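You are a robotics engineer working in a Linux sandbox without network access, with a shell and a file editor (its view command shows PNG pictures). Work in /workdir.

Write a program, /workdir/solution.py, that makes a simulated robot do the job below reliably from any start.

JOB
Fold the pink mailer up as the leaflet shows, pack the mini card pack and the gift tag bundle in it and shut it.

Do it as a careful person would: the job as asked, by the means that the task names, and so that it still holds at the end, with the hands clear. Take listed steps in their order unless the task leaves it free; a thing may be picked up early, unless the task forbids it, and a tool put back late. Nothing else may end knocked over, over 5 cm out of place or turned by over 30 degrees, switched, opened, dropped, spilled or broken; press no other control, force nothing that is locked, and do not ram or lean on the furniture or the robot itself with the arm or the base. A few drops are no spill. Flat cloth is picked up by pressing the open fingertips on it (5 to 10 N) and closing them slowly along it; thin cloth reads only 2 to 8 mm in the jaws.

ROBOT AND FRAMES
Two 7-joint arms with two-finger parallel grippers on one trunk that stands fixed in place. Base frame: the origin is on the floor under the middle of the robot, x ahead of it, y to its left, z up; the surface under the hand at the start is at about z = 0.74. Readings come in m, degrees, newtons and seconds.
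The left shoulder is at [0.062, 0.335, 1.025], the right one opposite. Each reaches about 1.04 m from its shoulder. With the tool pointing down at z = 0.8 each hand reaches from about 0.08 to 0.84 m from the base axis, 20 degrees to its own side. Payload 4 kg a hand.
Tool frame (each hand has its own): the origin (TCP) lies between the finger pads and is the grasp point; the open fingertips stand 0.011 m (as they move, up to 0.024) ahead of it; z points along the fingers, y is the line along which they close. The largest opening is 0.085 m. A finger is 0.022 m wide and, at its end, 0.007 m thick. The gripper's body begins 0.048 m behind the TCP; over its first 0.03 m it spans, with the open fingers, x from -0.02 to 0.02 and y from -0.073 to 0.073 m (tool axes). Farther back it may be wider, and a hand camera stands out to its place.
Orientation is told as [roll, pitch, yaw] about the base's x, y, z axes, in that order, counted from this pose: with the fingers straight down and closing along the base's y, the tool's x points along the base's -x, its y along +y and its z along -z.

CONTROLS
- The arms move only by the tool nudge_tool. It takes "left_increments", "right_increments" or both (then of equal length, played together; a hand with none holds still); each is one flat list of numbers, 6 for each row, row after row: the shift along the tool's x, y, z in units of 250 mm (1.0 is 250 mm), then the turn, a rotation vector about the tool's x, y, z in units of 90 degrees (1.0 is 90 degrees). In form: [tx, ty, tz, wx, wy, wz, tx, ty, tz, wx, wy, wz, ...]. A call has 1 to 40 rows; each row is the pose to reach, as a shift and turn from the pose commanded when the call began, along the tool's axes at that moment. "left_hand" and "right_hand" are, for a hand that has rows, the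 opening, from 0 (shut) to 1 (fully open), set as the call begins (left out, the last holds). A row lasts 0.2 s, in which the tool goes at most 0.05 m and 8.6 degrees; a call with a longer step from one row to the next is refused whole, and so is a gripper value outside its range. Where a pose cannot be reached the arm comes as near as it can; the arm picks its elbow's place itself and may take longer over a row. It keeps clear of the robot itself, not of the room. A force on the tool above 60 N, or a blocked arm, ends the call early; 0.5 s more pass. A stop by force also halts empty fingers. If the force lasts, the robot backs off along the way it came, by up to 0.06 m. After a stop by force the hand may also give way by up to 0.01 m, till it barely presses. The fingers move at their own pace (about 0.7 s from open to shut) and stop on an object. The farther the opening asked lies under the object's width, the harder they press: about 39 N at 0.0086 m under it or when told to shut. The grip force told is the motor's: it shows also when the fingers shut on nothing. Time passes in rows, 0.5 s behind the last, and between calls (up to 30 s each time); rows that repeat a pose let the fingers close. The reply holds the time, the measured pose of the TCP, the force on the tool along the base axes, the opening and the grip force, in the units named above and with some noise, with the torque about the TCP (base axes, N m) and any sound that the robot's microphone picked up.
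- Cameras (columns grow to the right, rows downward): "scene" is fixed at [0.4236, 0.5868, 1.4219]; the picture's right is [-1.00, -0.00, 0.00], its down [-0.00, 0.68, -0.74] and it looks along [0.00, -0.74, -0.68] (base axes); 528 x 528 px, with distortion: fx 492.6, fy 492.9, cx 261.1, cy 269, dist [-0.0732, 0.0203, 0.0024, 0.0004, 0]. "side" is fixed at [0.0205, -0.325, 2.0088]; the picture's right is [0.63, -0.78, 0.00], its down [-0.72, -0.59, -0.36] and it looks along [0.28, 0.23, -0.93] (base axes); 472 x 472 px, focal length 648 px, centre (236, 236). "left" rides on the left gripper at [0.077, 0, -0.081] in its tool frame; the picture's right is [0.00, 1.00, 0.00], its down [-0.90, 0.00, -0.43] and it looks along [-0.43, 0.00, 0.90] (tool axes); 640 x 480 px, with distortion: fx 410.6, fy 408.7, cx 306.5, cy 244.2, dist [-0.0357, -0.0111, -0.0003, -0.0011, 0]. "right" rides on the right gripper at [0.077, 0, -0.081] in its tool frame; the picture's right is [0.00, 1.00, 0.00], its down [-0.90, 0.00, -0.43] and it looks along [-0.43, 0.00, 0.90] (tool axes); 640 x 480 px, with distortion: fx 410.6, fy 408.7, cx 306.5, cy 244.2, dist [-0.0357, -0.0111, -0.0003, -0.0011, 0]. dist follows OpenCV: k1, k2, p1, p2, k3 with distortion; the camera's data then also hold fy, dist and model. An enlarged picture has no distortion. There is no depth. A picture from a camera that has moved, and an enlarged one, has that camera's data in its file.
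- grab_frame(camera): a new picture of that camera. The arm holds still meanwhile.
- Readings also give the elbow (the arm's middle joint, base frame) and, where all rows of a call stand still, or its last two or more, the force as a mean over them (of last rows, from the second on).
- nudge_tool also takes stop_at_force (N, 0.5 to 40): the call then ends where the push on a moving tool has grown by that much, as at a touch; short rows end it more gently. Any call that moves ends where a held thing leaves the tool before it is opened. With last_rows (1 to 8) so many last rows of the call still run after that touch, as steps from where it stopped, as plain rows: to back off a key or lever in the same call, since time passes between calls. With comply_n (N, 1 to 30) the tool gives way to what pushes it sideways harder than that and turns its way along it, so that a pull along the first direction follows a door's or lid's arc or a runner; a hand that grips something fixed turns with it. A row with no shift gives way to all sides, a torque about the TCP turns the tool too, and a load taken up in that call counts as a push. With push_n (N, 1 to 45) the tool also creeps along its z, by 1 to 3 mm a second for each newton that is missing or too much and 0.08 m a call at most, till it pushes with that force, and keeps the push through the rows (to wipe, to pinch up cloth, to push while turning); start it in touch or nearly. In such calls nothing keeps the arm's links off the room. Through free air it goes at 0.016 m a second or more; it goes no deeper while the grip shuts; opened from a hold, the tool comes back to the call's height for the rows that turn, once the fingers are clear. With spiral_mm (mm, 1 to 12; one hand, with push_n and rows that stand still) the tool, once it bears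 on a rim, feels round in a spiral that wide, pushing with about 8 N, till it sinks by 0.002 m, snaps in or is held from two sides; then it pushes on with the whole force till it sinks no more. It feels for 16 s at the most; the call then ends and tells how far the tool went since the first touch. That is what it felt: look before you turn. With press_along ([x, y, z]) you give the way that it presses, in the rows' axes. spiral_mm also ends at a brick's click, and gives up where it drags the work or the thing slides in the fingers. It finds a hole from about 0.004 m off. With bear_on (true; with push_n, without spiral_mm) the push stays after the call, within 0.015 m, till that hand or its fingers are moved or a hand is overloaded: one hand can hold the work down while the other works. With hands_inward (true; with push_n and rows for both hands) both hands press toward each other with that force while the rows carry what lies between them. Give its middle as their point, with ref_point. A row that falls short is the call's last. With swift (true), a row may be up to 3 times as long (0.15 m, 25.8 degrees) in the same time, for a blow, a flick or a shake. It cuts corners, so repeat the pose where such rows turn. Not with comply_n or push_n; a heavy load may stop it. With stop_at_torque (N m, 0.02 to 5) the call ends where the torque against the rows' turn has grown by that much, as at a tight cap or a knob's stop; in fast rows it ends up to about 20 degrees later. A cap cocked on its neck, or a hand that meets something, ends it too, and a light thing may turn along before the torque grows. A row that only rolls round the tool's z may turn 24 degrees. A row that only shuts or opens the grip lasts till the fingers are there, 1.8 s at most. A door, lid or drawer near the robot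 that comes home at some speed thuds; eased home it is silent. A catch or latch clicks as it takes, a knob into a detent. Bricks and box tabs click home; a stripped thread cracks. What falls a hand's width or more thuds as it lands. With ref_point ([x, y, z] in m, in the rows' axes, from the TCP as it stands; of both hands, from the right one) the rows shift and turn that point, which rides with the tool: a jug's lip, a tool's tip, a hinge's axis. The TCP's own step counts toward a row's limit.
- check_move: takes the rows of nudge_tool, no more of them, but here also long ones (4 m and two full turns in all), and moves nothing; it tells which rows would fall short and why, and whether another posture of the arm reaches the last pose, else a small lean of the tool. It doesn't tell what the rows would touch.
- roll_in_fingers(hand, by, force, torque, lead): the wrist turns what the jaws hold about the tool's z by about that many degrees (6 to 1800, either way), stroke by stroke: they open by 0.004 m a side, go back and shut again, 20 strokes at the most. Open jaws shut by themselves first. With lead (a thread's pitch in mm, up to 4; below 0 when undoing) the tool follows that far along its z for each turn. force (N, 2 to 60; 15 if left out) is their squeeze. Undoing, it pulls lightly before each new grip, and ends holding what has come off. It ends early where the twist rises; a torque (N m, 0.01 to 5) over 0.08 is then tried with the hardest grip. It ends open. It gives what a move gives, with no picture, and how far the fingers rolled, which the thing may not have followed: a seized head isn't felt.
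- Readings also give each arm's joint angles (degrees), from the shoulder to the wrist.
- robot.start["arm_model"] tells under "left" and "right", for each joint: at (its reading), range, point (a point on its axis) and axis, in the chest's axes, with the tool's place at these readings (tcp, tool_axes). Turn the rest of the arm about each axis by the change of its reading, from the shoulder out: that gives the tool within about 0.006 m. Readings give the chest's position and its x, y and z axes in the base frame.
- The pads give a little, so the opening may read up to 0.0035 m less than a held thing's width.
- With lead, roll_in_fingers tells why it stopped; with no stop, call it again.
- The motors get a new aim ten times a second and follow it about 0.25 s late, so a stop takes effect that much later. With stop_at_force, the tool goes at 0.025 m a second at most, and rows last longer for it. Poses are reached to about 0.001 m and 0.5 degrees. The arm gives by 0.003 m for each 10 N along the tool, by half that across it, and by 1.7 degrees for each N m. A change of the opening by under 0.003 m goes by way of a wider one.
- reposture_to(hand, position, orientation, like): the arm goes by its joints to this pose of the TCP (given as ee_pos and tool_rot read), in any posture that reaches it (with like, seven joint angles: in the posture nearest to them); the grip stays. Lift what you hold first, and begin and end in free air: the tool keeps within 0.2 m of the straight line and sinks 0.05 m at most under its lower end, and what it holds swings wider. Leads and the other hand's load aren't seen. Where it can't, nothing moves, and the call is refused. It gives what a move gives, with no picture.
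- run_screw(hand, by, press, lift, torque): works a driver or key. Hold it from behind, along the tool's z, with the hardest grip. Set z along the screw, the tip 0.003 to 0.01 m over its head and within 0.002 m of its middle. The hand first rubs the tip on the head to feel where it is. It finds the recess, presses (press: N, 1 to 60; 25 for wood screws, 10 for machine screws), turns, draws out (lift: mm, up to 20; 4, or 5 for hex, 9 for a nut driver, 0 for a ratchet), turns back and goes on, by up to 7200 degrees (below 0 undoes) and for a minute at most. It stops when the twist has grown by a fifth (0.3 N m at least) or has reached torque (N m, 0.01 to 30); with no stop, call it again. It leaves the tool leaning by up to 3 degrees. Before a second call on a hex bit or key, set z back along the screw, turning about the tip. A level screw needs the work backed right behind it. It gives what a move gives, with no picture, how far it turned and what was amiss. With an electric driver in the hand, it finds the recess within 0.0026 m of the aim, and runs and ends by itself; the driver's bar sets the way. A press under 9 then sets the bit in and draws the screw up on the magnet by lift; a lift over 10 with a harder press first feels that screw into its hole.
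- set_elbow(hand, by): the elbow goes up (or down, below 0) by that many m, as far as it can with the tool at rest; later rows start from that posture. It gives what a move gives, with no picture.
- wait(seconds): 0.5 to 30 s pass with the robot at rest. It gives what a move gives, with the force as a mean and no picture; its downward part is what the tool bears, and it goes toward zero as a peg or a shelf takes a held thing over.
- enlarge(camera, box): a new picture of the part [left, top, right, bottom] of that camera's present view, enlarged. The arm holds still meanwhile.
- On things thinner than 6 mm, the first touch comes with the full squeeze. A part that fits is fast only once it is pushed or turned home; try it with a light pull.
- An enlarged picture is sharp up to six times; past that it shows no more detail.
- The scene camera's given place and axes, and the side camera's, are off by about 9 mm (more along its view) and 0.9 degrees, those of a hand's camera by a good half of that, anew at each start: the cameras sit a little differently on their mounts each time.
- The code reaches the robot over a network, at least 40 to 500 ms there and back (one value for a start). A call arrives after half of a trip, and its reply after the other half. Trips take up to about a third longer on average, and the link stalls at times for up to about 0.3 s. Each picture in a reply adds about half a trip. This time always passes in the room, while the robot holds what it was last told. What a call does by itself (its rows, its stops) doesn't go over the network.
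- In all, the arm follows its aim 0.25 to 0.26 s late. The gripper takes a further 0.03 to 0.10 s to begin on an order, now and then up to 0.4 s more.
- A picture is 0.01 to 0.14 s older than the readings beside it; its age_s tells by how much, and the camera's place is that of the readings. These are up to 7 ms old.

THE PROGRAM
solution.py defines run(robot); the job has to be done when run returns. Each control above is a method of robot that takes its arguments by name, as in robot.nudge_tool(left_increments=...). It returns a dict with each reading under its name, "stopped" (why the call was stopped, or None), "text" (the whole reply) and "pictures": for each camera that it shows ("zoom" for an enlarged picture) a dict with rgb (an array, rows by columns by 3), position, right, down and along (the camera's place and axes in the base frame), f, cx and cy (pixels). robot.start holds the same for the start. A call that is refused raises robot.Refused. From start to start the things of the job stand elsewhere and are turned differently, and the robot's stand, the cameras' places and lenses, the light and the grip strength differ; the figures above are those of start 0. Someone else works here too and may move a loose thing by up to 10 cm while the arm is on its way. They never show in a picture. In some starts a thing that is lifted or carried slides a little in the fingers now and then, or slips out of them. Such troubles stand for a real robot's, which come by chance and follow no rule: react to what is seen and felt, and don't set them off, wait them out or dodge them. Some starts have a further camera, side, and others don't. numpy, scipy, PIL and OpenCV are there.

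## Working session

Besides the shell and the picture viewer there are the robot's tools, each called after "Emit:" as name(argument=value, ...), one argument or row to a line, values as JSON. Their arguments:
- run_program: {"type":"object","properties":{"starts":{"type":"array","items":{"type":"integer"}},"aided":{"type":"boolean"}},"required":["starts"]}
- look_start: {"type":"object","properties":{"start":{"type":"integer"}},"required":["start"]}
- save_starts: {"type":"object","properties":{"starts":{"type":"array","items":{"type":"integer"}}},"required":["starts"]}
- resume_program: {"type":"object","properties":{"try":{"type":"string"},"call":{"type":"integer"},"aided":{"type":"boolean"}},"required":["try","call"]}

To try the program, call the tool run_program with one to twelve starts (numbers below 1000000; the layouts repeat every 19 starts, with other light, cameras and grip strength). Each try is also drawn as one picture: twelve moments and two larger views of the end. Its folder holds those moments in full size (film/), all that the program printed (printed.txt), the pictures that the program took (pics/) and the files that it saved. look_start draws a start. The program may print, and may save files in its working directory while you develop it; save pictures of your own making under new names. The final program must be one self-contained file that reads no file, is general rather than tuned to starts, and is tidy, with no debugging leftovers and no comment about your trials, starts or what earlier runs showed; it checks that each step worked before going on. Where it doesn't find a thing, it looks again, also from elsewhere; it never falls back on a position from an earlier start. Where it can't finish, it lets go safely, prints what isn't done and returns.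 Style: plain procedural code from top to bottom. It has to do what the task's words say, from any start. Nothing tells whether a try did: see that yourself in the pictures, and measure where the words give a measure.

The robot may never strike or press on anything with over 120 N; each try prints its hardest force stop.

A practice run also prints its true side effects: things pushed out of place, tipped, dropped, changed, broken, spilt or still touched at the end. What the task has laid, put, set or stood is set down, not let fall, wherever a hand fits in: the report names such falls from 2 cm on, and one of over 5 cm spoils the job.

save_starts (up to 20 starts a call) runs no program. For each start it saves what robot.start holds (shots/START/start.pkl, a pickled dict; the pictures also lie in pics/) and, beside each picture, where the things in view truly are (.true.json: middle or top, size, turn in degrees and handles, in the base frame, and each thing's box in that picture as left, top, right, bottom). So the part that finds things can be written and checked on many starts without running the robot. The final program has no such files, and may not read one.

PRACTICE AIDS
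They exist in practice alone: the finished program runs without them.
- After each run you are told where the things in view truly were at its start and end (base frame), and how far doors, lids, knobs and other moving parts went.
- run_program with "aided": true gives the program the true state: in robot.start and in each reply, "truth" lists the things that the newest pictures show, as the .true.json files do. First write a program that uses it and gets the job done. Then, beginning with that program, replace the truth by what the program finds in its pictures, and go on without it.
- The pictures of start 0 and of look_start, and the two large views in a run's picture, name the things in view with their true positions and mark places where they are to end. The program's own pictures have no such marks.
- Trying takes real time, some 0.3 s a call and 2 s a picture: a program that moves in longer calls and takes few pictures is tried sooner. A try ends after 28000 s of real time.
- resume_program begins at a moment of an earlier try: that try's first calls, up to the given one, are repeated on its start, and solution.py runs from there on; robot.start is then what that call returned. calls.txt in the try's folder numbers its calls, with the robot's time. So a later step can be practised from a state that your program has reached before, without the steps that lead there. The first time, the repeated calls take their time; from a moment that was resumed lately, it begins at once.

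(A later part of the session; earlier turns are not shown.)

Emit:
run_program(
  starts=[4],
)

```text
start 4: the program ran to its end; ended at 42 s after 37 calls; force stops 0; side effects: none; picture: runs/003_start4/film.png
truly, at the start (base frame, m): pink mailer middle [0.426, -0.069, 0.741], turned -92.0 degrees; mini card pack middle [0.501, 0.256, 0.749], turned -29.0 degrees; pink mailer inside top [0.43, -0.069, 0.743], turned -92.0 degrees; gift tag bundle middle [0.458, -0.375, 0.749], turned 75.0 degrees; pink mailer right inner wall middle [0.42, -0.252, 0.741], turned to 0.0 degrees (shut 90.0, open 0.0); pink mailer right wall top middle [0.421, -0.22, 0.741], turned to 0.0 degrees (shut 90.0, open 0.0); pink mailer right back ear middle [0.504, -0.18, 0.741], turned to 0.0 degrees (shut 90.0, open 0.0); pink mailer right outer wall middle [0.422, -0.187, 0.741], turned to -0.0 degrees (shut 90.0, open 0.0); pink mailer right lid wing middle [0.588, -0.173, 0.741], turned to 0.0 degrees (shut 90.0, open 0.0); pink mailer right front ear middle [0.34, -0.175, 0.741], turned to -0.0 degrees (shut 90.0, open 0.0); pink mailer back wall middle [0.509, -0.071, 0.741], turned to -0.0 degrees (shut 90.0, open 0.0); pink mailer lid middle [0.591, -0.074, 0.741], turned to -0.0 degrees (shut 90.0, open 0.0); pink mailer left inner wall middle [0.431, 0.114, 0.741], turned to 0.0 degrees (shut 90.0, open 0.0); pink mailer left wall top middle [0.43, 0.082, 0.741], turned to 0.0 degrees (shut 90.0, open 0.0); pink mailer left outer wall middle [0.429, 0.049, 0.741], turned to -0.0 degrees (shut 90.0, open 0.0); pink mailer front wall middle [0.342, -0.066, 0.741], turned to 0.0 degrees (shut 90.0, open 0.0)
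truly, at the end (base frame, m): pink mailer middle [0.426, -0.069, 0.741], turned -92.0 degrees; mini card pack middle [0.501, 0.256, 0.749], turned -29.0 degrees; pink mailer inside top [0.43, -0.069, 0.743], turned -92.0 degrees; gift tag bundle middle [0.458, -0.375, 0.749], turned 75.0 degrees; pink mailer right inner wall middle [0.42, -0.252, 0.741], turned to 0.0 degrees (shut 90.0, open 0.0); pink mailer right wall top middle [0.421, -0.22, 0.741], turned to 0.0 degrees (shut 90.0, open 0.0); pink mailer right outer wall middle [0.422, -0.187, 0.741], turned to -0.0 degrees (shut 90.0, open 0.0); pink mailer left outer wall middle [0.429, 0.049, 0.741], turned to -0.0 degrees (shut 90.0, open 0.0); pink mailer right front ear middle [0.34, -0.175, 0.741], turned to -0.0 degrees (shut 90.0, open 0.0); pink mailer left wall top middle [0.43, 0.082, 0.741], turned to 0.0 degrees (shut 90.0, open 0.0); pink mailer right back ear middle [0.504, -0.18, 0.741], turned to 0.0 degrees (shut 90.0, open 0.0); pink mailer left inner wall middle [0.431, 0.114, 0.741], turned to 0.0 degrees (shut 90.0, open 0.0); pink mailer left front ear middle [0.347, 0.042, 0.741], turned to -0.0 degrees (shut 90.0, open 0.0); pink mailer left back ear middle [0.511, 0.037, 0.741], turned to 0.0 degrees (shut 90.0, open 0.0); pink mailer front wall middle [0.342, -0.066, 0.741], turned to 0.0 degrees (shut 90.0, open 0.0); pink mailer back wall middle [0.509, -0.071, 0.741], turned to -0.0 degrees (shut 90.0, open 0.0)
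truly, parts that move: pink mailer right inner wall turns from 90 (shut) to 0 (open) degrees: 0 at the start, 0 to 0 on the way, 0 at the end; pink mailer right wall top turns from 90 (shut) to 0 (open) degrees: 0 at the start, 0 to 0 on the way, 0 at the end; pink mailer right back ear turns from 90 (shut) to 0 (open) degrees: 0 at the start, 0 to 0 on the way, 0 at the end; pink mailer right outer wall turns from 90 (shut) to 0 (open) degrees: -0 at the start, -0 to -0 on the way, -0 at the end; pink mailer right lid wing turns from 90 (shut) to 0 (open) degrees: 0 at the start, 0 to 0 on the way, 0 at the end; pink mailer right front ear turns from 90 (shut) to 0 (open) degrees: -0 at the start, -0 to -0 on the way, -0 at the end; pink mailer back wall turns from 90 (shut) to 0 (open) degrees: -0 at the start, -0 to -0 on the way, -0 at the end; pink mailer lid turns from 90 (shut) to 0 (open) degrees: -0 at the start, -0 to -0 on the way, -0 at the end
[] [0.451, -0.4477, 1.0492] [0.1, -0.1, 0.0]
[] [0.5791, -0.0503, 0.9999] [-0.1, -35.0, 0.2]
[] [0.3036, -0.0661, 0.8592] [0.1, 14.9, -0.3]
[] [0.419, -0.0713, 0.8608] [0.0, 15.2, 0.0]
[] [0.4965, -0.0715, 0.8607] [0.0, 15.1, 0.0]
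[] [0.3513, 0.0513, 0.8566] [0.0, 14.9, 0.1]
[] [0.3519, -0.2001, 0.8625] [0.2, 15.0, 0.1]
[] [0.4195, -0.0008, 0.9498] [-0.1, -0.1, -0.1]
[] [0.4194, 0.0516, 0.9504] [-0.2, -0.4, -90.0]
['left hand out of reach, approached as far as the arm can: row 8 (row 8: joint 6, 7 at its end (1 is at the shoulder); short by 0.002 m and 7.0 degrees)'] [0.4183, 0.0514, 0.9484] [-0.5, -50.2, -89.2]
[] [0.418, -0.2522, 0.9206] [-0.1, 0.0, 0.0]
['right hand out of reach, approached as far as the arm can: row 12 (row 12: joint 6, 7 at its end (1 is at the shoulder); short by 0.001 m and 3.0 degrees)'] [0.4205, -0.2513, 0.9203] [-0.1, -0.3, 86.4]
['right hand out of reach, approached as far as the arm can: row 1 (row 1: joint 6, 7 at its end (1 is at the shoulder); short by 0.001 m and 3.0 degrees)'] [0.4194, -0.25, 0.9204] [-0.1, -0.2, 86.8]
['right hand out of reach, approached as far as the arm can: row 1 (row 1: joint 6, 7 at its end (1 is at the shoulder); short by 0.002 m and 3.0 degrees)'] [0.4179, -0.2496, 0.92] [-0.1, -0.2, 87.3]
```

```bash
cd /workdir; ls runs/003_start4/pics/*.png; cat runs/003_start4/pics/*_zoom.json | head -c 700; python3 -c "
import cv2,glob,numpy as np
F=sorted(glob.glob('runs/003_start4/pics/*zoom.png'))
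I=[cv2.imread(f) for f in F]
print([i.shape for i in I])
cv2.imwrite('v/a.png',cv2.rotate(np.vstack([np.hstack([I[1],I[0]]),np.hstack([I[3],I[2]])]),cv2.ROTATE_180))
cv2.imwrite('v/b.png',cv2.rotate(np.vstack([np.hstack([I[-4],I[-3]]),np.hstack([I[-2],I[-1]])]),cv2.ROTATE_180))
"
```

```text
runs/003_start4/pics/000_left.png
runs/003_start4/pics/000_right.png
runs/003_start4/pics/000_scene.png
runs/003_start4/pics/000_side.png
runs/003_start4/pics/003_left.png
runs/003_start4/pics/004_zoom.png
runs/003_start4/pics/005_zoom.png
runs/003_start4/pics/006_zoom.png
runs/003_start4/pics/007_zoom.png
runs/003_start4/pics/011_zoom.png
runs/003_start4/pics/014_zoom.png
runs/003_start4/pics/018_zoom.png
runs/003_start4/pics/021_zoom.png
runs/003_start4/pics/025_zoom.png
runs/003_start4/pics/033_zoom.png
runs/003_start4/pics/036_zoom.png
runs/003_start4/pics/040_zoom.png
runs/003_start4/pics/043_zoom.png
{"position": [0.4693, -0.0512, 1.0222], "right": [-0.0022, 1.0, -0.0034], "down": [0.4899, 0.004, 0.8718], "along": [0.8718, 0.0003, -0.4899], "f": 1619.8, "cx": -52.2, "cy": 256.6, "age_s": 0.048}{"position": [0.4691, -0.0514, 1.0219], "right": [-0.0019, 1.0, -0.0031], "down": [0.4903, 0.0036, 0.8716], "along": [0.8716, 0.0001, -0.4903], "f": 1628.1, "cx": 505.1, "cy": 256.5, "age_s": 0.049}{"position": [0.4692, -0.0513, 1.0218], "right": [-0.0019, 1.0, -0.003], "down": [0.4903, 0.0035, 0.8715], "along": [0.8715, 0.0002, -0.4903], "f": 1604.4, "cx": -50.7, "cy": -140.9, "age_s": 0.037}{"position": [0.4692, -0.0513, 1.0217], "right": [-0.0019, 1.0, -0.0029], "down": [0.4904, 0.0035, 0.8715],[(480, 640, 3), (480, 640, 3), (480, 640, 3), (480, 640, 3), (480, 640, 3), (480, 640, 3), (480, 640, 3), (480, 640, 3), (480, 640, 3), (480, 640, 3), (480, 640, 3), (480, 640, 3), (480, 640, 3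)]
```

View /workdir/v/a.png

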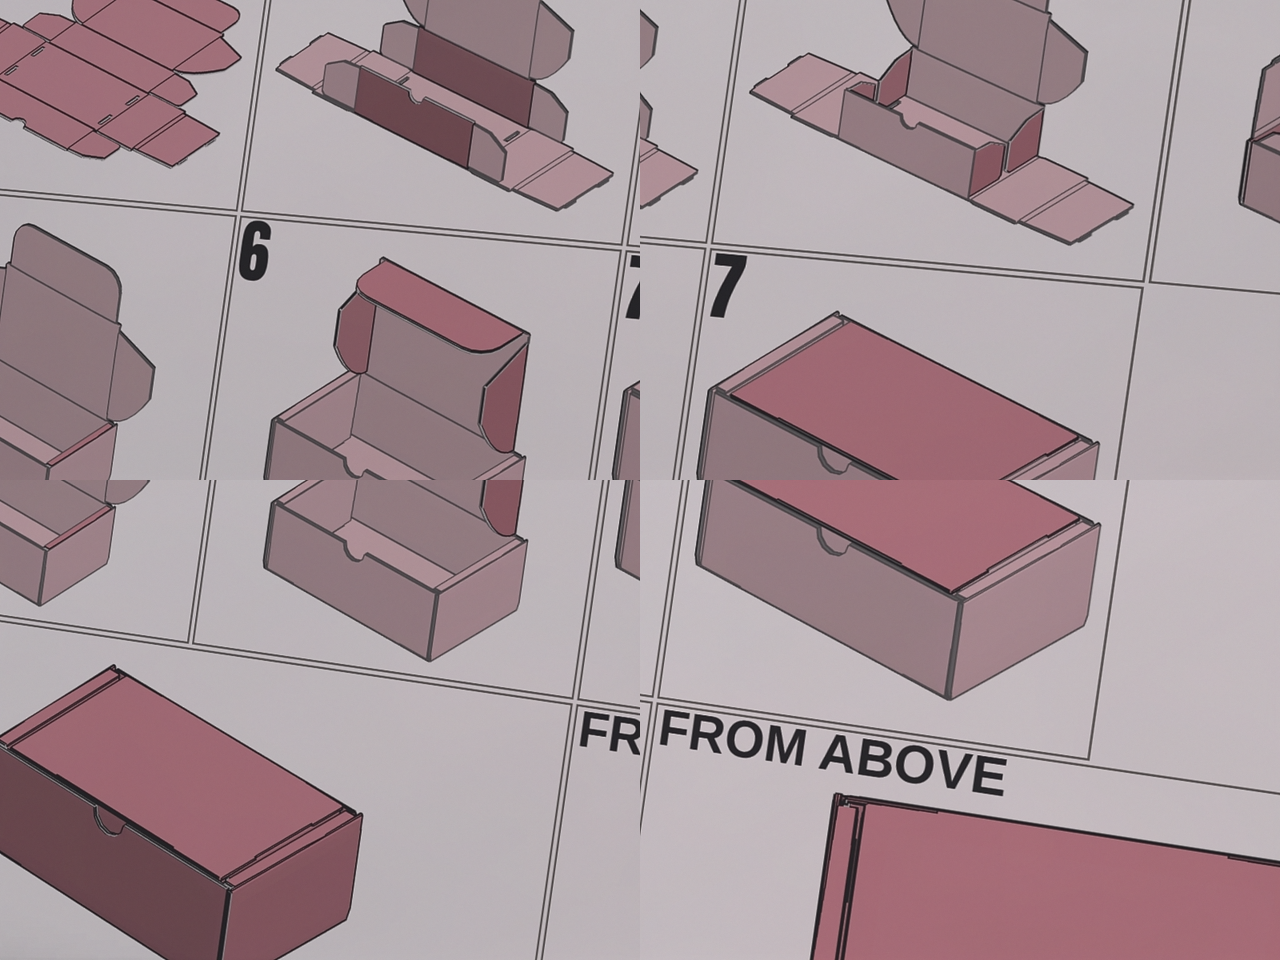

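View /workdir/v/b.png

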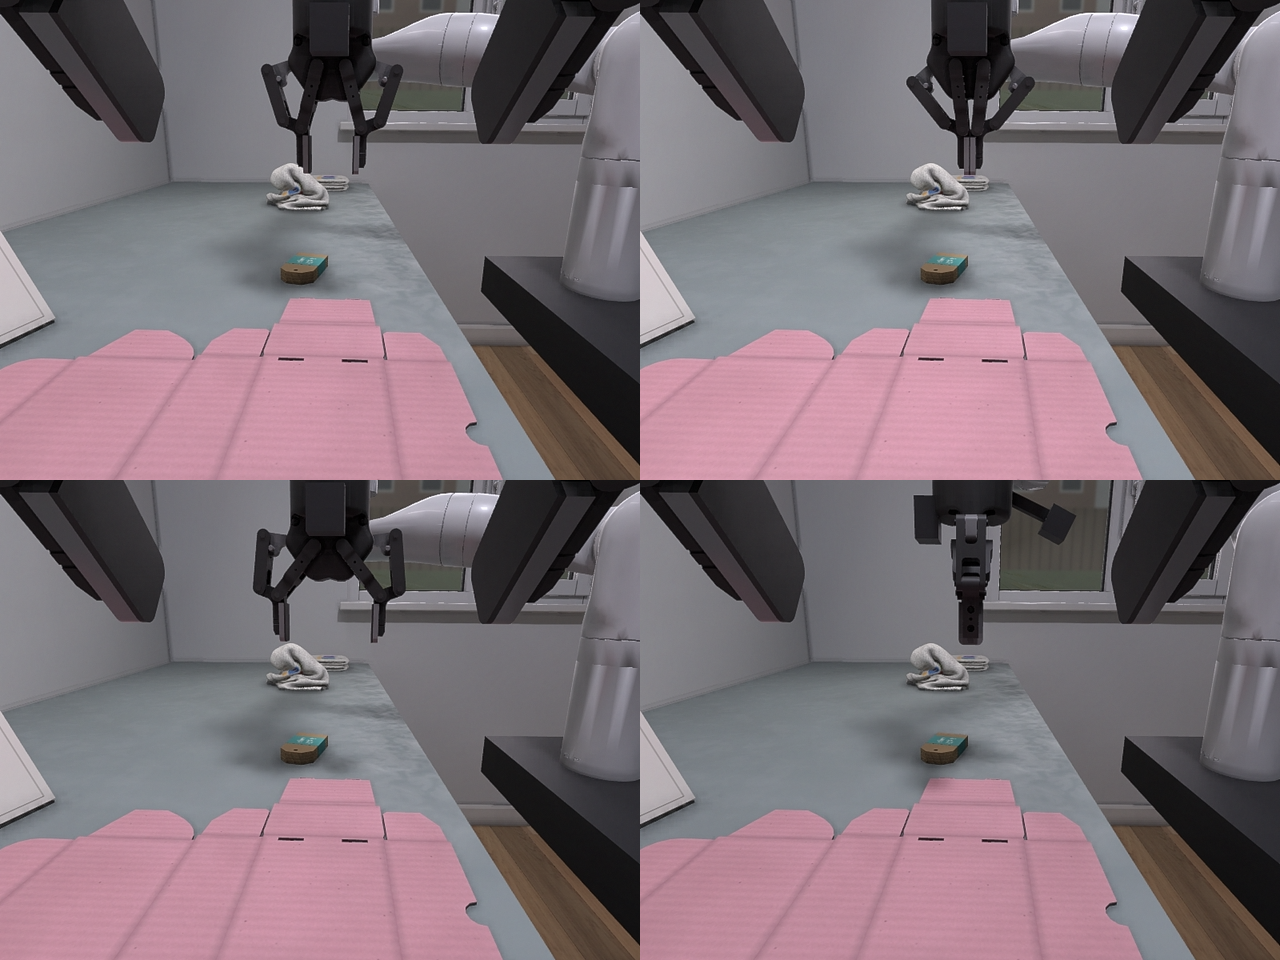

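```bash
cd /workdir; cat > t1.py <<'E'
import cv2,glob,json,numpy as np
def proj(c,P):
    d=P-np.array(c['position']); x=d@np.array(c['right']); y=d@np.array(c['down']); z=d@np.array(c['along'])
    return np.stack([c['f']*x/z+c['cx'],c.get('fy',c['f'])*y/z+c['cy']],-1),z
a=np.radians(-91.75); c0=np.array([0.4256,-0.0687])
S=3 # px/mm
u,v=np.meshgrid(np.arange(-230*S,230*S)/S,np.arange(280*S,-130*S,-1)/S)
P=np.stack([c0[0]+(u*np.cos(a)-v*np.sin(a))/1000,c0[1]+(u*np.sin(a)+v*np.cos(a))/1000,0*u+0.743],-1)
out=np.zeros(u.shape+(3,),np.uint8); best=np.full(u.shape,1e9)
for n in('011','014','018','021','025'):
    c=json.load(open(f'runs/003_start4/pics/{n}_zoom.json')); im=cv2.imread(f'runs/003_start4/pics/{n}_zoom.png')
    q,z=proj(c,P)
    w=cv2.remap(im,q[...,0].astype('f4'),q[...,1].astype('f4'),cv2.INTER_CUBIC)
    ok=(q[...,0]>2)&(q[...,0]<637)&(q[...,1]>2)&(q[...,1]<477)&(w.max(-1)>60)
    d=np.hypot(q[...,0]-320,(q[...,1]-200)*1.5); m=ok&(d<best); out[m]=w[m]; best[m]=d[m]
for k in range(-220,230,20):
    cv2.line(out,((k+230)*S,0),((k+230)*S,out.shape[0]),(0,255,0) if k==0 else (200,200,120),1); cv2.putText(out,str(k),((k+230)*S+2,12),0,0.4,(255,255,255))
for k in range(-120,280,20):
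    cv2.line(out,(0,(280-k)*S),(out.shape[1],(280-k)*S),(0,255,0) if k==0 else (200,200,120),1); cv2.putText(out,str(k),(2,(280-k)*S-2),0,0.4,(255,255,255))
cv2.imwrite('v/a.png',out)
E
python3 t1.py
```

```text
(no output)
```

View /workdir/v/a.png

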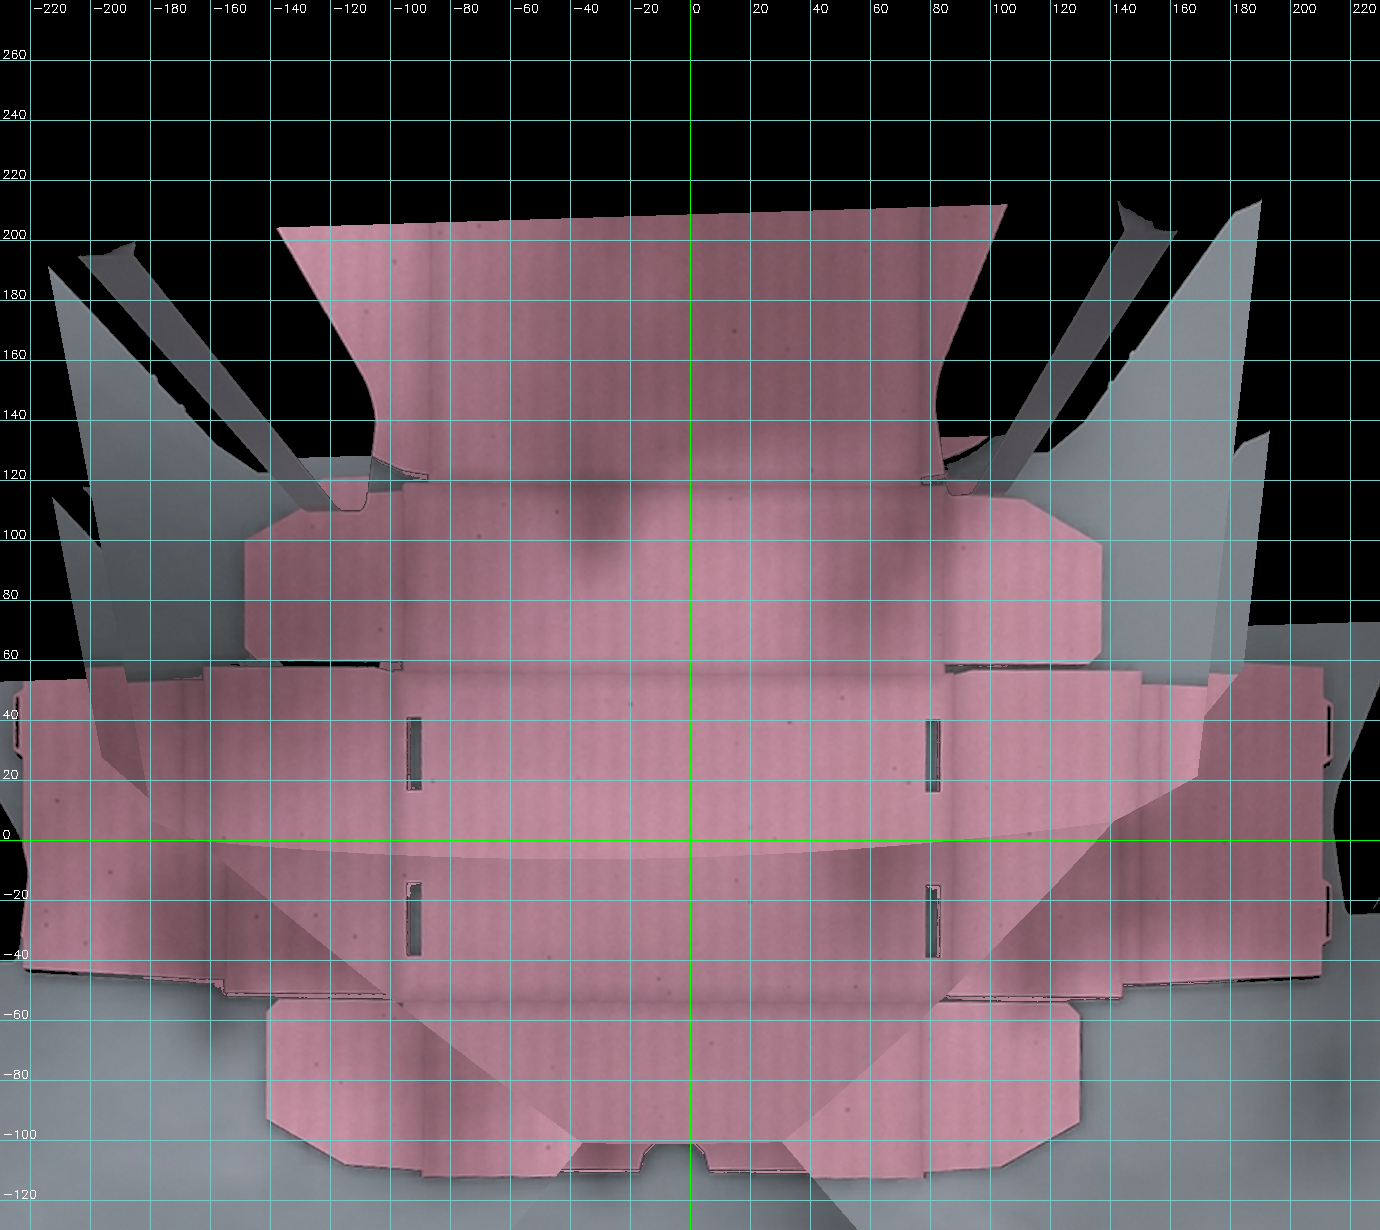

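```bash
cd /workdir; cat > t2.py <<'E'
import cv2,glob,json,numpy as np
from scipy.optimize import least_squares
from scipy.spatial.transform import Rotation as Rot
from scipy.ndimage import map_coordinates as mc
half=np.array([(11,-113),(85,-113),(85,-111.5),(109,-110),(136,-94),(136,-60),(131,-56),(90,-55.5),(90,-54),(147.4,-54),(147.4,-50),(212,-48),(212,48),(147.4,50),(147.4,54),(90,54),(90,55.5),(131,56),(136,60),(136,94),(109,110),(85,111.5),(85,113),(77,113),(77,115),(88,117),(100,124),(112,138),(126,166),(124,196),(77,212),(77,217.5),(72,217.5),(71,255),(66,265),(55,270)],float)
views=[]
for f in [f'runs/003_start4/pics/{n}_zoom' for n in('011','014','018','021','025')]+[f'runs/002_start4/pics/{n}_zoom' for n in('004','005','012','013','016')]:
    c=json.load(open(f+'.json')); im=cv2.imread(f+'.png').astype('f4')
    c['im']=im; c['pk']=cv2.GaussianBlur((im[...,2]-im[...,1]),(0,0),0.7); c['R']=np.array([c['right'],c['down'],c['along']]).T; c['p']=np.array(c['position']); views.append(c)
def cam(c,x): return c['p']+c['R']@x[:3]/1000, c['R']@Rot.from_rotvec(x[3:6]/1000).as_matrix()
def toW(x,uv):
    a=x[8]/1000; return np.stack([(x[6]+uv[...,0]*np.cos(a)-uv[...,1]*np.sin(a))/1000,(x[7]+uv[...,0]*np.sin(a)+uv[...,1]*np.cos(a))/1000,0*uv[...,0]+0.743],-1)
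def proj(c,x,P):
    p,R=cam(c,x); d=(P-p)@R
    return np.stack([c['f']*d[...,0]/d[...,2]+c['cx'],c['f']*d[...,1]/d[...,2]+c['cy']],-1)
def back(c,x,q):
    p,R=cam(c,x); d=np.stack([(q[:,0]-c['cx'])/c['f'],(q[:,1]-c['cy'])/c['f'],np.ones(len(q))],-1)@R.T
    W=(p+d*((0.743-p[2])/d[:,2:]))[:,:2]*1000-x[6:8]; a=x[8]/1000
    return W@np.array([[np.cos(a),-np.sin(a)],[np.sin(a),np.cos(a)]])
x=np.array([0,0,0,0,0,0,425.6,-68.7,np.radians(-91.75)*1000])
def poly(h): return np.vstack([h,h[::-1]*[-1,1]])
for it,rng in enumerate((12,10,6,4,3,3,2,2)):
    Pg=poly(half); obs=[]
    for c in views:
        Q=[];E=[]
        for i in range(len(Pg)-1):
            a,b=Pg[i],Pg[i+1]; L=np.linalg.norm(b-a)
            if L<8: continue
            t=(b-a)/L; n=np.array([t[1],-t[0]])
            for s in np.arange(2.5,L-2,2):
                pt=a+t*s
                if 53<abs(pt[1])<57 and abs(pt[0])<138: continue
                if abs(pt[0])>205 and 12<abs(pt[1])<42: continue
                d=np.arange(-rng-1.5,rng+1.5,0.1); q=proj(c,x,toW(x,pt+d[:,None]*n))
                if q.min()<3 or q[:,0].max()>636 or q[:,1].max()>476: continue
                pr=mc(c['pk'],[q[:,1],q[:,0]],order=1)
                br=mc(c['im'][...,1],[q[[0,-1],1],q[[0,-1],0]],order=1)
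                if pr[0]<30 or pr[-1]>8 or br[1]<70: continue
                k=np.argmin(np.gradient(pr)); Q.append(q[k]);E.append(i)
        obs.append((np.array(Q).reshape(-1,2),np.array(E,int)))
    def res(z):
        h=half+z[9:].reshape(-1,2); Pg=poly(h); out=[]
        for c,(Q,E) in zip(views,obs):
            uv=back(c,z,Q); a=Pg[E];t=Pg[E+1]-a;t/=np.linalg.norm(t,axis=1)[:,None]
            out.append((uv-a)[:,0]*t[:,1]-(uv-a)[:,1]*t[:,0])
        out.append(z[9:]*(3 if it<2 else 0.1)); out.append(z[:6]*[.03,.03,.03,.02,.02,.02]); out.append([100*(h[9,1]+h[14,1])])
        return np.concatenate(out)
    r=least_squares(res,np.r_[x,0*half.ravel()],loss='soft_l1',f_scale=0.3)
    x=r.x[:9]; half=half+r.x[9:].reshape(-1,2)
    print(np.round(x,1),np.median(np.abs(r.fun)),len(r.fun))
print(np.round(half,1).tolist())
S=3
u,v=np.meshgrid(np.arange(-20*S,230*S)/S,np.arange(280*S,-130*S,-1)/S)
P=toW(x,np.stack([u,v],-1))
out=np.zeros(u.shape+(3,),np.uint8); best=np.full(u.shape,1e9)
for c in views:
    q=proj(c,x,P)
    w=cv2.remap(c['im'],q[...,0].astype('f4'),q[...,1].astype('f4'),cv2.INTER_LINEAR)
    ok=(q[...,0]>2)&(q[...,0]<637)&(q[...,1]>2)&(q[...,1]<477)&(cv2.dilate(w.max(-1),np.ones((15,15)))>90)
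    d=np.hypot(q[...,0]-320,(q[...,1]-150)*1.5); m=ok&(d<best); out[m]=w[m]; best[m]=d[m]
for k in range(-20,230,20):
    cv2.line(out,((k+20)*S,0),((k+20)*S,out.shape[0]),(200,200,120),1); cv2.putText(out,str(k),((k+20)*S+2,12),0,0.4,(255,255,255))
for k in range(-120,280,20):
    cv2.line(out,(0,(280-k)*S),(out.shape[1],(280-k)*S),(200,200,120),1); cv2.putText(out,str(k),(2,(280-k)*S-2),0,0.4,(255,255,255))
for p in half: cv2.circle(out,(int((p[0]+20)*S),int((280-p[1])*S)),2,(0,255,0),-1)
cv2.imwrite('v/a.png',out)
E
time python3 t2.py
```

```text
[ 2.4900e+01 -5.0000e-01  1.1300e+01  6.8000e+00 -6.5000e+00 -3.3000e+00
  4.2560e+02 -4.0300e+01 -1.6023e+03] 0.17417810408839962 1580
[ 3.1900e+01 -6.0000e-01  1.1400e+01  6.8000e+00 -6.3000e+00 -3.3000e+00
  4.2550e+02 -3.3200e+01 -1.6022e+03] 0.13698107868083298 1551
[ 3.9400e+01 -6.0000e-01  1.1500e+01  7.4000e+00 -6.4000e+00 -3.4000e+00
  4.2540e+02 -2.5800e+01 -1.6022e+03] 0.1191542801015853 1657
[ 3.8400e+01 -5.0000e-01  1.1500e+01  7.5000e+00 -6.3000e+00 -3.4000e+00
  4.2540e+02 -2.6700e+01 -1.6023e+03] 0.11580790887449499 1718
[ 3.8500e+01 -5.0000e-01  1.1500e+01  7.5000e+00 -6.3000e+00 -3.4000e+00
  4.2550e+02 -2.6600e+01 -1.6022e+03] 0.10784754535664298 1733
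[ 3.9200e+01 -5.0000e-01  1.1500e+01  7.5000e+00 -6.3000e+00 -3.4000e+00
  4.2540e+02 -2.5900e+01 -1.6022e+03] 0.10818898947229627 1733
[ 3.9300e+01 -5.0000e-01  1.1500e+01  7.6000e+00 -6.2000e+00 -3.4000e+00
  4.2540e+02 -2.5800e+01 -1.6022e+03] 0.11136481855225655 1740
[ 4.0200e+01 -5.0000e-01  1.1500e+01  7.5000e+00 -6.2000e+00 -3.4000e+00
  4.2540e+02 -2.4900e+01 -1.6022e+03] 0.10817602377655469 1734
[[11.0, -112.8], [85.0, -112.9], [85.0, -111.0], [109.9, -109.2], [135.0, -94.9], [135.0, -60.0], [131.0, -56.0], [90.0, -55.5], [90.0, -55.8], [147.4, -55.3], [147.4, -51.6], [211.3, -48.3], [211.2, 48.4], [147.4, 51.6], [147.4, 55.3], [90.1, 57.4], [90.0, 55.5], [131.0, 56.0], [135.0, 60.0], [135.0, 95.1], [110.2, 109.2], [85.0, 111.0], [85.0, 113.0], [77.0, 113.0], [76.8, 115.8], [87.8, 117.6], [99.8, 124.7], [112.6, 137.6], [127.1, 159.6], [127.1, 193.6], [76.9, 211.4], [77.0, 217.5], [72.6, 217.5], [72.4, 254.4], [66.2, 264.1], [56.4, 270.4]]
real	0m5.945s
user	0m7.983s
sys	0m0.251s
```

View /workdir/v/a.png

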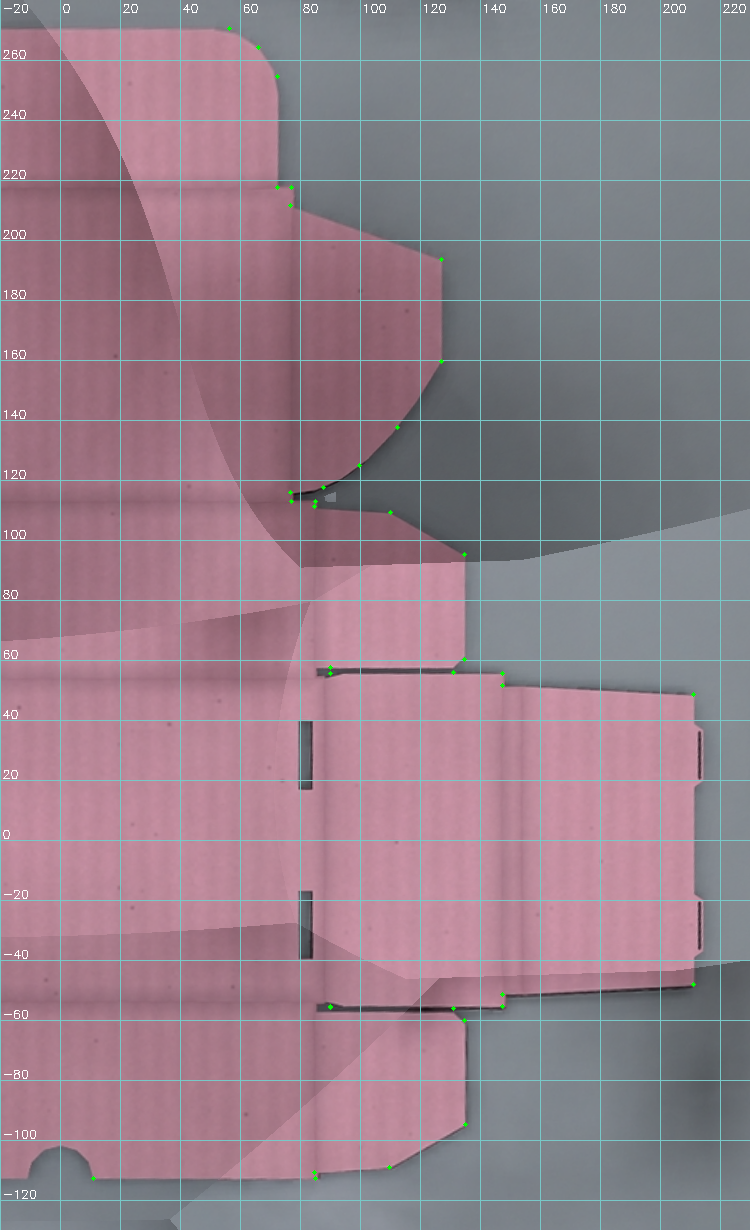

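```bash
cd /workdir; cat > core.py <<'E'
import numpy as np, cv2, pickle
from scipy.spatial.transform import Rotation as Rot
R0=np.diag([-1.,1,-1])
G={}
def tool_R(rpy): return Rot.from_euler('xyz',rpy,degrees=True).as_matrix()@R0
def rot(axis,deg):
    a=np.array(axis,float); return Rot.from_rotvec(a/np.linalg.norm(a)*np.radians(deg)).as_matrix()
U,V,W=np.eye(3)
def tip_ahead(gap): return np.sqrt(57.5**2-(gap/2-5.7)**2)-33.2
def call(name,**k):
    r=getattr(G['robot'],name)(**k); G['n']+=1
    if 'left_ee_pos' in r: G['r']=r
    if r.get('truth'): note(r['truth'])
    return r
def note(t):
    for x in (t['things'] if isinstance(t,dict) else t): G['T'][x['name'].replace('pink mailer ','')]=x
def begin(robot):
    G.update(robot=robot,r=robot.start,n=0,T={},gap={})
    if robot.start.get('truth'): note(robot.start['truth'])
    if 'left_ee_pos' not in robot.start: call('wait',seconds=0.5)
    for h in('left','right'): G['gap'][h]=max(0,G['r'][h+'_gripper_width']*1000)
def set_frame(x,y,yaw,z=740.):
    G['o']=np.array([x,y,z],float); G['B']=rot(W,yaw)
def tcp(h):
    r=G['r']; return G['B'].T@(np.array(r[h+'_ee_pos'])*1000-G['o']),G['B'].T@tool_R(r[h+'_tool_rot'])
def where(h):
    p,R=tcp(h); return p+R[:,2]*tip_ahead(G['gap'][h]),R
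def force(h): return G['B'].T@np.array(G['r'][h+'_ft_force'])
def hand(cam,lean=0,toward=0):
    """camera side at azimuth cam (deg from +u), wrist leaning by lean toward azimuth toward"""
    x=np.array([np.cos(np.radians(cam)),np.sin(np.radians(cam)),0]); z=-W
    t=np.radians(toward)
    return rot([-np.sin(t),np.cos(t),0],lean)@np.array([x,np.cross(z,x),z]).T
def move(left=None,right=None,step=30,turn=7,lg=None,rg=None,hold=0,**k):
    paths={h:p for h,p in(('left',left),('right',right)) if p is not None}
    for h,g in(('left',lg),('right',rg)):
        if g is not None:
            paths.setdefault(h,[where(h)]); G['gap'][h]=g; k[h+'_hand']=g/85
    n=max(len(p) for p in paths.values()); rows={h:[] for h in paths}
    cur={h:tcp(h) for h in paths}
    for i in range(n):
        seg={}
        for h,P in paths.items():
            p,R=P[min(i,len(P)-1)]; p=np.array(p,float)-R[:,2]*tip_ahead(G['gap'][h])
            seg[h]=(cur[h][0],cur[h][1],p,Rot.from_matrix(cur[h][1].T@R).as_rotvec()); cur[h]=(p,R)
        m=int(max(max(np.linalg.norm(s[2]-s[0])/step,np.degrees(np.linalg.norm(s[3]))/turn) for s in seg.values()))+1
        for h,(p0,Ra,p1,w) in seg.items():
            rows[h]+=[(p0+(p1-p0)*j/m,Ra@Rot.from_rotvec(w*j/m).as_matrix()) for j in range(1,m+1)]
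    for h in rows: rows[h]+=[rows[h][-1]]*hold
    N=len(next(iter(rows.values())))
    for a in range(0,N,40):
        args=dict(k)
        for h in rows:
            p0,Ra=tcp(h) if a==0 else rows[h][a-1]
            args[h+'_increments']=[float(x) for p,R in rows[h][a:a+40] for x in np.r_[Ra.T@(p-p0)/250,Rot.from_matrix(Ra.T@R).as_rotvec()/(np.pi/2)]]
        r=call('nudge_tool',**args)
        odd=[l for l in r['text'].split('\n') if not any(l.startswith(s) for s in('clock','left_','right_','chest','left joints','right joints'))]
        if odd or r['stopped']: print('   !',G['n'],r['stopped'],odd)
        if r['stopped']: break
    return r
def show(tag=''):
    s=f"{G['n']:3d} {G['r']['clock']:.0f}s {tag}"
    for h in('left','right'): s+=f" {h[0].upper()}{np.round(where(h)[0],1).tolist()} F{np.round(force(h),1).tolist()} g{G['r'][h+'_gripper_width']*1000:.1f}"
    print(s)
SH={'front wall':'F','back wall':'B','lid':'lid','tuck flap':'tuck'}
for s in('left','right'):
    for a,b in(('front ear','fe'),('back ear','be'),('outer wall','o'),('wall top','t'),('inner wall','i'),('lid wing','w')): SH[s+' '+a]=s[0].upper()+b
def state(cam='side'):
    G['T']={}
    if cam: call('grab_frame',camera=cam)
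    else: note(G['r'].get('truth') or [])
    T=G['T']; s=' '.join(f"{SH[n]}={T[n]['now']:.0f}" for n in SH if n in T and abs(T[n]['now'])>0.9)
    m=T.get('pink mailer')
    if m: s+=f" | box {np.round(G['B'].T@(np.array(m['centre'])*1000-G['o']),0).tolist()} yaw {m['yaw']} tilt {m['tilt']}"
    print('      ',s)
def snap(box=None,cam='scene'):
    return call('enlarge',camera=cam,box=box)
E
cat > e.py <<'E'
def run(robot):
    begin(robot); set_frame(425.6,-68.7,-91.8)
    L=hand(180,30,180); R=hand(-90,0,0)
    move(left=[([-40,0,60],L)],right=[([50,-123,60],hand(-45,0,0))],lg=0,rg=0); show()
    state()
    move(left=[([-40,0,15],L)],right=[([50,-123,12],hand(-45,0,0))]); show()
    move(left=[([-40,0,0],L)],stop_at_force=3,step=2); show('touch')
    move(left=[where('left')],hold=5,push_n=12,bear_on=True,press_along=[float(x) for x in L.T@-W]); show('press')
    state(None)
    R=hand(0,0,0)
    move(right=[([50,-124,12],R)]); show()
    move(right=[([50,-124,-3],R)],stop_at_force=3,step=2); show('touch')
    w0=where('right')[0][2]
    move(right=[([50,-124,0.8],R)]); show()
    move(right=[([50,-116,0.8],R)],stop_at_force=2,step=0.5); show('edge')
    p=where('right')[0]
    for dw,dv in((3,0.4),(6,0.8),(10,1.5),(15,3),(20,5),(25,9),(25,15),(25,25),(25,35)):
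        move(right=[(p+[0,dv,dw],R)],step=2,hold=3); show(); state(None)
    state()
    snap([180,170,420,410])
E
cat core.py e.py > solution.py
```

```text
(no output)
```

Emit:
run_program(
  starts=[4],
  aided=true,
)

```text
start 4: the program ran to its end; ended at 35 s after 20 calls; force stops 0; side effects: card mailer is still touched; picture: runs/004_start4/film.png
truly, at the start (base frame, m): pink mailer middle [0.426, -0.069, 0.741], turned -92.0 degrees; mini card pack middle [0.501, 0.256, 0.749], turned -29.0 degrees; pink mailer inside top [0.43, -0.069, 0.743], turned -92.0 degrees; gift tag bundle middle [0.458, -0.375, 0.749], turned 75.0 degrees; pink mailer right inner wall middle [0.42, -0.252, 0.741], turned to 0.0 degrees (shut 90.0, open 0.0); pink mailer right wall top middle [0.421, -0.22, 0.741], turned to 0.0 degrees (shut 90.0, open 0.0); pink mailer right back ear middle [0.504, -0.18, 0.741], turned to 0.0 degrees (shut 90.0, open 0.0); pink mailer right outer wall middle [0.422, -0.187, 0.741], turned to -0.0 degrees (shut 90.0, open 0.0); pink mailer right lid wing middle [0.588, -0.173, 0.741], turned to 0.0 degrees (shut 90.0, open 0.0); pink mailer right front ear middle [0.34, -0.175, 0.741], turned to -0.0 degrees (shut 90.0, open 0.0); pink mailer back wall middle [0.509, -0.071, 0.741], turned to -0.0 degrees (shut 90.0, open 0.0); pink mailer lid middle [0.591, -0.074, 0.741], turned to -0.0 degrees (shut 90.0, open 0.0); pink mailer left inner wall middle [0.431, 0.114, 0.741], turned to 0.0 degrees (shut 90.0, open 0.0); pink mailer left wall top middle [0.43, 0.082, 0.741], turned to 0.0 degrees (shut 90.0, open 0.0); pink mailer left outer wall middle [0.429, 0.049, 0.741], turned to -0.0 degrees (shut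 90.0, open 0.0); pink mailer front wall middle [0.342, -0.066, 0.741], turned to 0.0 degrees (shut 90.0, open 0.0)
truly, at the end (base frame, m): pink mailer middle [0.426, -0.069, 0.741], turned -92.0 degrees; mini card pack middle [0.501, 0.256, 0.749], turned -29.0 degrees; pink mailer inside top [0.43, -0.069, 0.743], turned -92.0 degrees; gift tag bundle middle [0.458, -0.375, 0.749], turned 75.0 degrees; pink mailer left outer wall middle [0.429, 0.049, 0.741], turned to 0.0 degrees (shut 90.0, open 0.0); pink mailer front wall middle [0.343, -0.066, 0.742], turned to 0.0 degrees (shut 90.0, open 0.0); pink mailer right front ear middle [0.34, -0.175, 0.742], turned to -0.0 degrees (shut 90.0, open 0.0); pink mailer left wall top middle [0.43, 0.082, 0.742], turned to -0.0 degrees (shut 90.0, open 0.0); pink mailer left back ear middle [0.511, 0.037, 0.741], turned to 0.0 degrees (shut 90.0, open 0.0); pink mailer back wall middle [0.509, -0.072, 0.741], turned to 0.0 degrees (shut 90.0, open 0.0); pink mailer left front ear middle [0.347, 0.042, 0.742], turned to 0.0 degrees (shut 90.0, open 0.0); pink mailer right outer wall middle [0.422, -0.187, 0.741], turned to -0.0 degrees (shut 90.0, open 0.0); pink mailer left inner wall middle [0.431, 0.114, 0.742], turned to -0.0 degrees (shut 90.0, open 0.0); pink mailer right wall top middle [0.421, -0.22, 0.741], turned to -0.0 degrees (shut 90.0, open 0.0); pink mailer right inner wall middle [0.42, -0.252, 0.741], turned to -0.0 degrees (shut 90.0, open 0.0); pink mailer left lid wing middle [0.595, 0.024, 0.741], turned to 0.0 degrees (shut 90.0, open 0.0)
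truly, parts that move: pink mailer right inner wall turns from 90 (shut) to 0 (open) degrees: 0 at the start, 0 to 0 on the way, -0 at the end; pink mailer right wall top turns from 90 (shut) to 0 (open) degrees: 0 at the start, 0 to 0 on the way, -0 at the end; pink mailer right back ear turns from 90 (shut) to 0 (open) degrees: 0 at the start, 0 to 0 on the way, 0 at the end; pink mailer right outer wall turns from 90 (shut) to 0 (open) degrees: -0 at the start, -0 to -0 on the way, -0 at the end; pink mailer right lid wing turns from 90 (shut) to 0 (open) degrees: 0 at the start, 0 to 0 on the way, 0 at the end; pink mailer right front ear turns from 90 (shut) to 0 (open) degrees: -0 at the start, -0 to -0 on the way, -0 at the end; pink mailer back wall turns from 90 (shut) to 0 (open) degrees: -0 at the start, -0 to -0 on the way, 0 at the end; pink mailer lid turns from 90 (shut) to 0 (open) degrees: -0 at the start, -0 to -0 on the way, -0 at the end
22.8, 12.0] F[0.6, 0.3, 0.2] g0.1
        | box [0.0, 0.0, 1.0] yaw -92.0 tilt 0
  6 10s  L[-41.9, 2.2, 8.5] F[0.6, 0.3, 0.2] g0.0 R[49.6, -123.3, 11.9] F[0.3, -0.3, -0.6] g0.1
   ! 7 stopped in row 8 (right hand): the force on the tool changed by as much as was asked; the commanded pose now lies on the row's line, as far along as the tool got ["stopped in row 8 (right hand): the force on the tool changed by as much as was asked; the commanded pose now lies on the row's line, as far along as the tool got"]
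  7 12s touch L[-41.9, 2.3, 8.4] F[0.2, 0.3, 2.4] g0.0 R[49.9, -124.2, -0.0] F[0.4, -0.3, 0.9] g0.1
  8 13s  L[-41.8, 2.3, 8.1] F[-2.6, -2.0, 11.9] g0.0 R[50.3, -124.0, 1.1] F[0.1, 0.4, -0.5] g0.1
   ! 9 stopped in row 15 (right hand): the force on the tool changed by as much as was asked; the commanded pose now lies on the row's line, as far along as the tool got ["stopped in row 15 (right hand): the force on the tool changed by as much as was asked; the commanded pose now lies on the row's line, as far along as the tool got"]
  9 17s edge L[-41.8, 2.3, 8.1] F[-1.9, -1.8, 11.6] g0.0 R[49.7, -117.7, 2.2] F[0.6, 0.4, 3.0] g0.1
 10 19s  L[-41.8, 2.3, 8.1] F[-2.1, -1.5, 11.0] g0.0 R[49.5, -117.7, 4.6] F[-0.1, -0.1, 0.4] g0.1
        | box [0.0, 0.0, 1.0] yaw -92.0 tilt 0
 11 20s  L[-41.8, 2.3, 8.1] F[-2.4, -1.6, 11.2] g0.0 R[49.3, -116.0, 6.6] F[-0.0, 0.4, -0.6] g0.1
        | box [0.0, 0.0, 1.0] yaw -92.0 tilt 0
 12 22s  L[-41.8, 2.3, 8.1] F[-2.6, -1.8, 11.2] g0.0 R[49.9, -117.5, 13.1] F[-0.4, -0.4, 0.5] g0.1
        | box [0.0, 0.0, 1.0] yaw -92.0 tilt 0
 13 24s  L[-41.8, 2.3, 8.1] F[-1.8, -1.9, 10.9] g0.0 R[49.7, -114.4, 17.3] F[0.3, -0.4, -0.4] g0.1
        | box [0.0, 0.0, 1.0] yaw -92.0 tilt 0
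 14 26s  L[-41.8, 2.4, 8.1] F[-1.8, -1.8, 11.7] g0.0 R[50.4, -112.3, 21.8] F[-0.2, 0.1, -1.2] g0.1
        | box [0.0, 0.0, 1.0] yaw -92.0 tilt 0
 15 28s  L[-41.7, 2.4, 8.1] F[-1.4, -1.6, 10.6] g0.0 R[49.8, -108.7, 26.4] F[-0.0, 0.2, 0.0] g0.1
        | box [0.0, 0.0, 1.0] yaw -92.0 tilt 0
 16 30s  L[-41.7, 2.4, 8.1] F[-1.6, -0.7, 10.4] g0.0 R[49.3, -102.8, 28.1] F[-0.6, 0.4, -0.5] g0.1
        | box [0.0, 0.0, 1.0] yaw -92.0 tilt 0
 17 32s  L[-41.7, 2.4, 8.1] F[-2.1, -0.7, 10.4] g0.0 R[49.4, -94.5, 27.6] F[1.0, 0.5, 0.3] g0.1
        | box [0.0, 0.0, 1.0] yaw -92.0 tilt 0
 18 35s  L[-41.7, 2.4, 8.1] F[-1.7, -1.5, 11.5] g0.0 R[50.3, -80.8, 26.2] F[0.3, -0.1, -0.4] g0.1
        | box [0.0, 0.0, 1.0] yaw -92.0 tilt 0
        | box [0.0, 0.0, 1.0] yaw -92.0 tilt 0
```

```bash
cd /workdir; head -c 1800 runs/004_start4/printed.txt; ls runs/004_start4/pics/*.png
```

```text
  1 4s  L[-38.2, -1.3, 58.7] F[0.3, -0.2, -0.5] g0.0 R[50.7, -122.0, 59.2] F[-0.1, -0.3, 0.5] g0.1
        | box [0.0, 0.0, 1.0] yaw -92.0 tilt 0
  3 5s  L[-40.9, 0.9, 16.7] F[1.0, 0.8, 0.0] g0.0 R[49.3, -123.1, 11.5] F[0.3, -1.2, -0.1] g0.1
   ! 4 stopped in row 7 (left hand): the force on the tool changed by as much as was asked; the commanded pose now lies on the row's line, as far along as the tool got ["stopped in row 7 (left hand): the force on the tool changed by as much as was asked; the commanded pose now lies on the row's line, as far along as the tool got"]
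  4 7s touch L[-41.1, 0.9, 8.3] F[-0.5, -0.1, 1.0] g0.0 R[49.4, -122.8, 12.0] F[-0.8, 0.6, 0.5] g0.1
   ! 5 None ['left hand out of reach, approached as far as the arm can: row 1 (row 1: joint 7 at its end (1 is at the shoulder); short by 0.0 m and 0.0 degrees)']
  5 8s press L[-41.5, 2.2, 8.5] F[-0.3, -0.1, 0.4] g0.0 R[49.4, -122.8, 12.0] F[0.6, 0.3, 0.2] g0.1
        | box [0.0, 0.0, 1.0] yaw -92.0 tilt 0
  6 10s  L[-41.9, 2.2, 8.5] F[0.6, 0.3, 0.2] g0.0 R[49.6, -123.3, 11.9] F[0.3, -0.3, -0.6] g0.1
   ! 7 stopped in row 8 (right hand): the force on the tool changed by as much as was asked; the commanded pose now lies on the row's line, as far along as the tool got ["stopped in row 8 (right hand): the force on the tool changed by as much as was asked; the commanded pose now lies on the row's line, as far along as the tool got"]
  7 12s touch L[-41.9, 2.3, 8.4] F[0.2, 0.3, 2.4] g0.0 R[49.9, -124.2, -0.0] F[0.4, -0.3, 0.9] g0.1
  8 13s  L[-41.8, 2.3, 8.1] F[-2.6, -2.0, 11.9] g0.0 R[50.3, -124.0, 1.1] F[0.1, 0.4, -0.5] g0.1
   ! 9 stopped in row 15 (right hand): the force on the tool changed by as much as was asked; the commanded pose now lies on the row's line, as far along as the tool got ["stopped in rowruns/004_start4/pics/000_left.png
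runs/004_start4/pics/000_right.png
runs/004_start4/pics/000_scene.png
runs/004_start4/pics/000_side.png
runs/004_start4/pics/002_side.png
runs/004_start4/pics/024_side.png
runs/004_start4/pics/025_zoom.png
```

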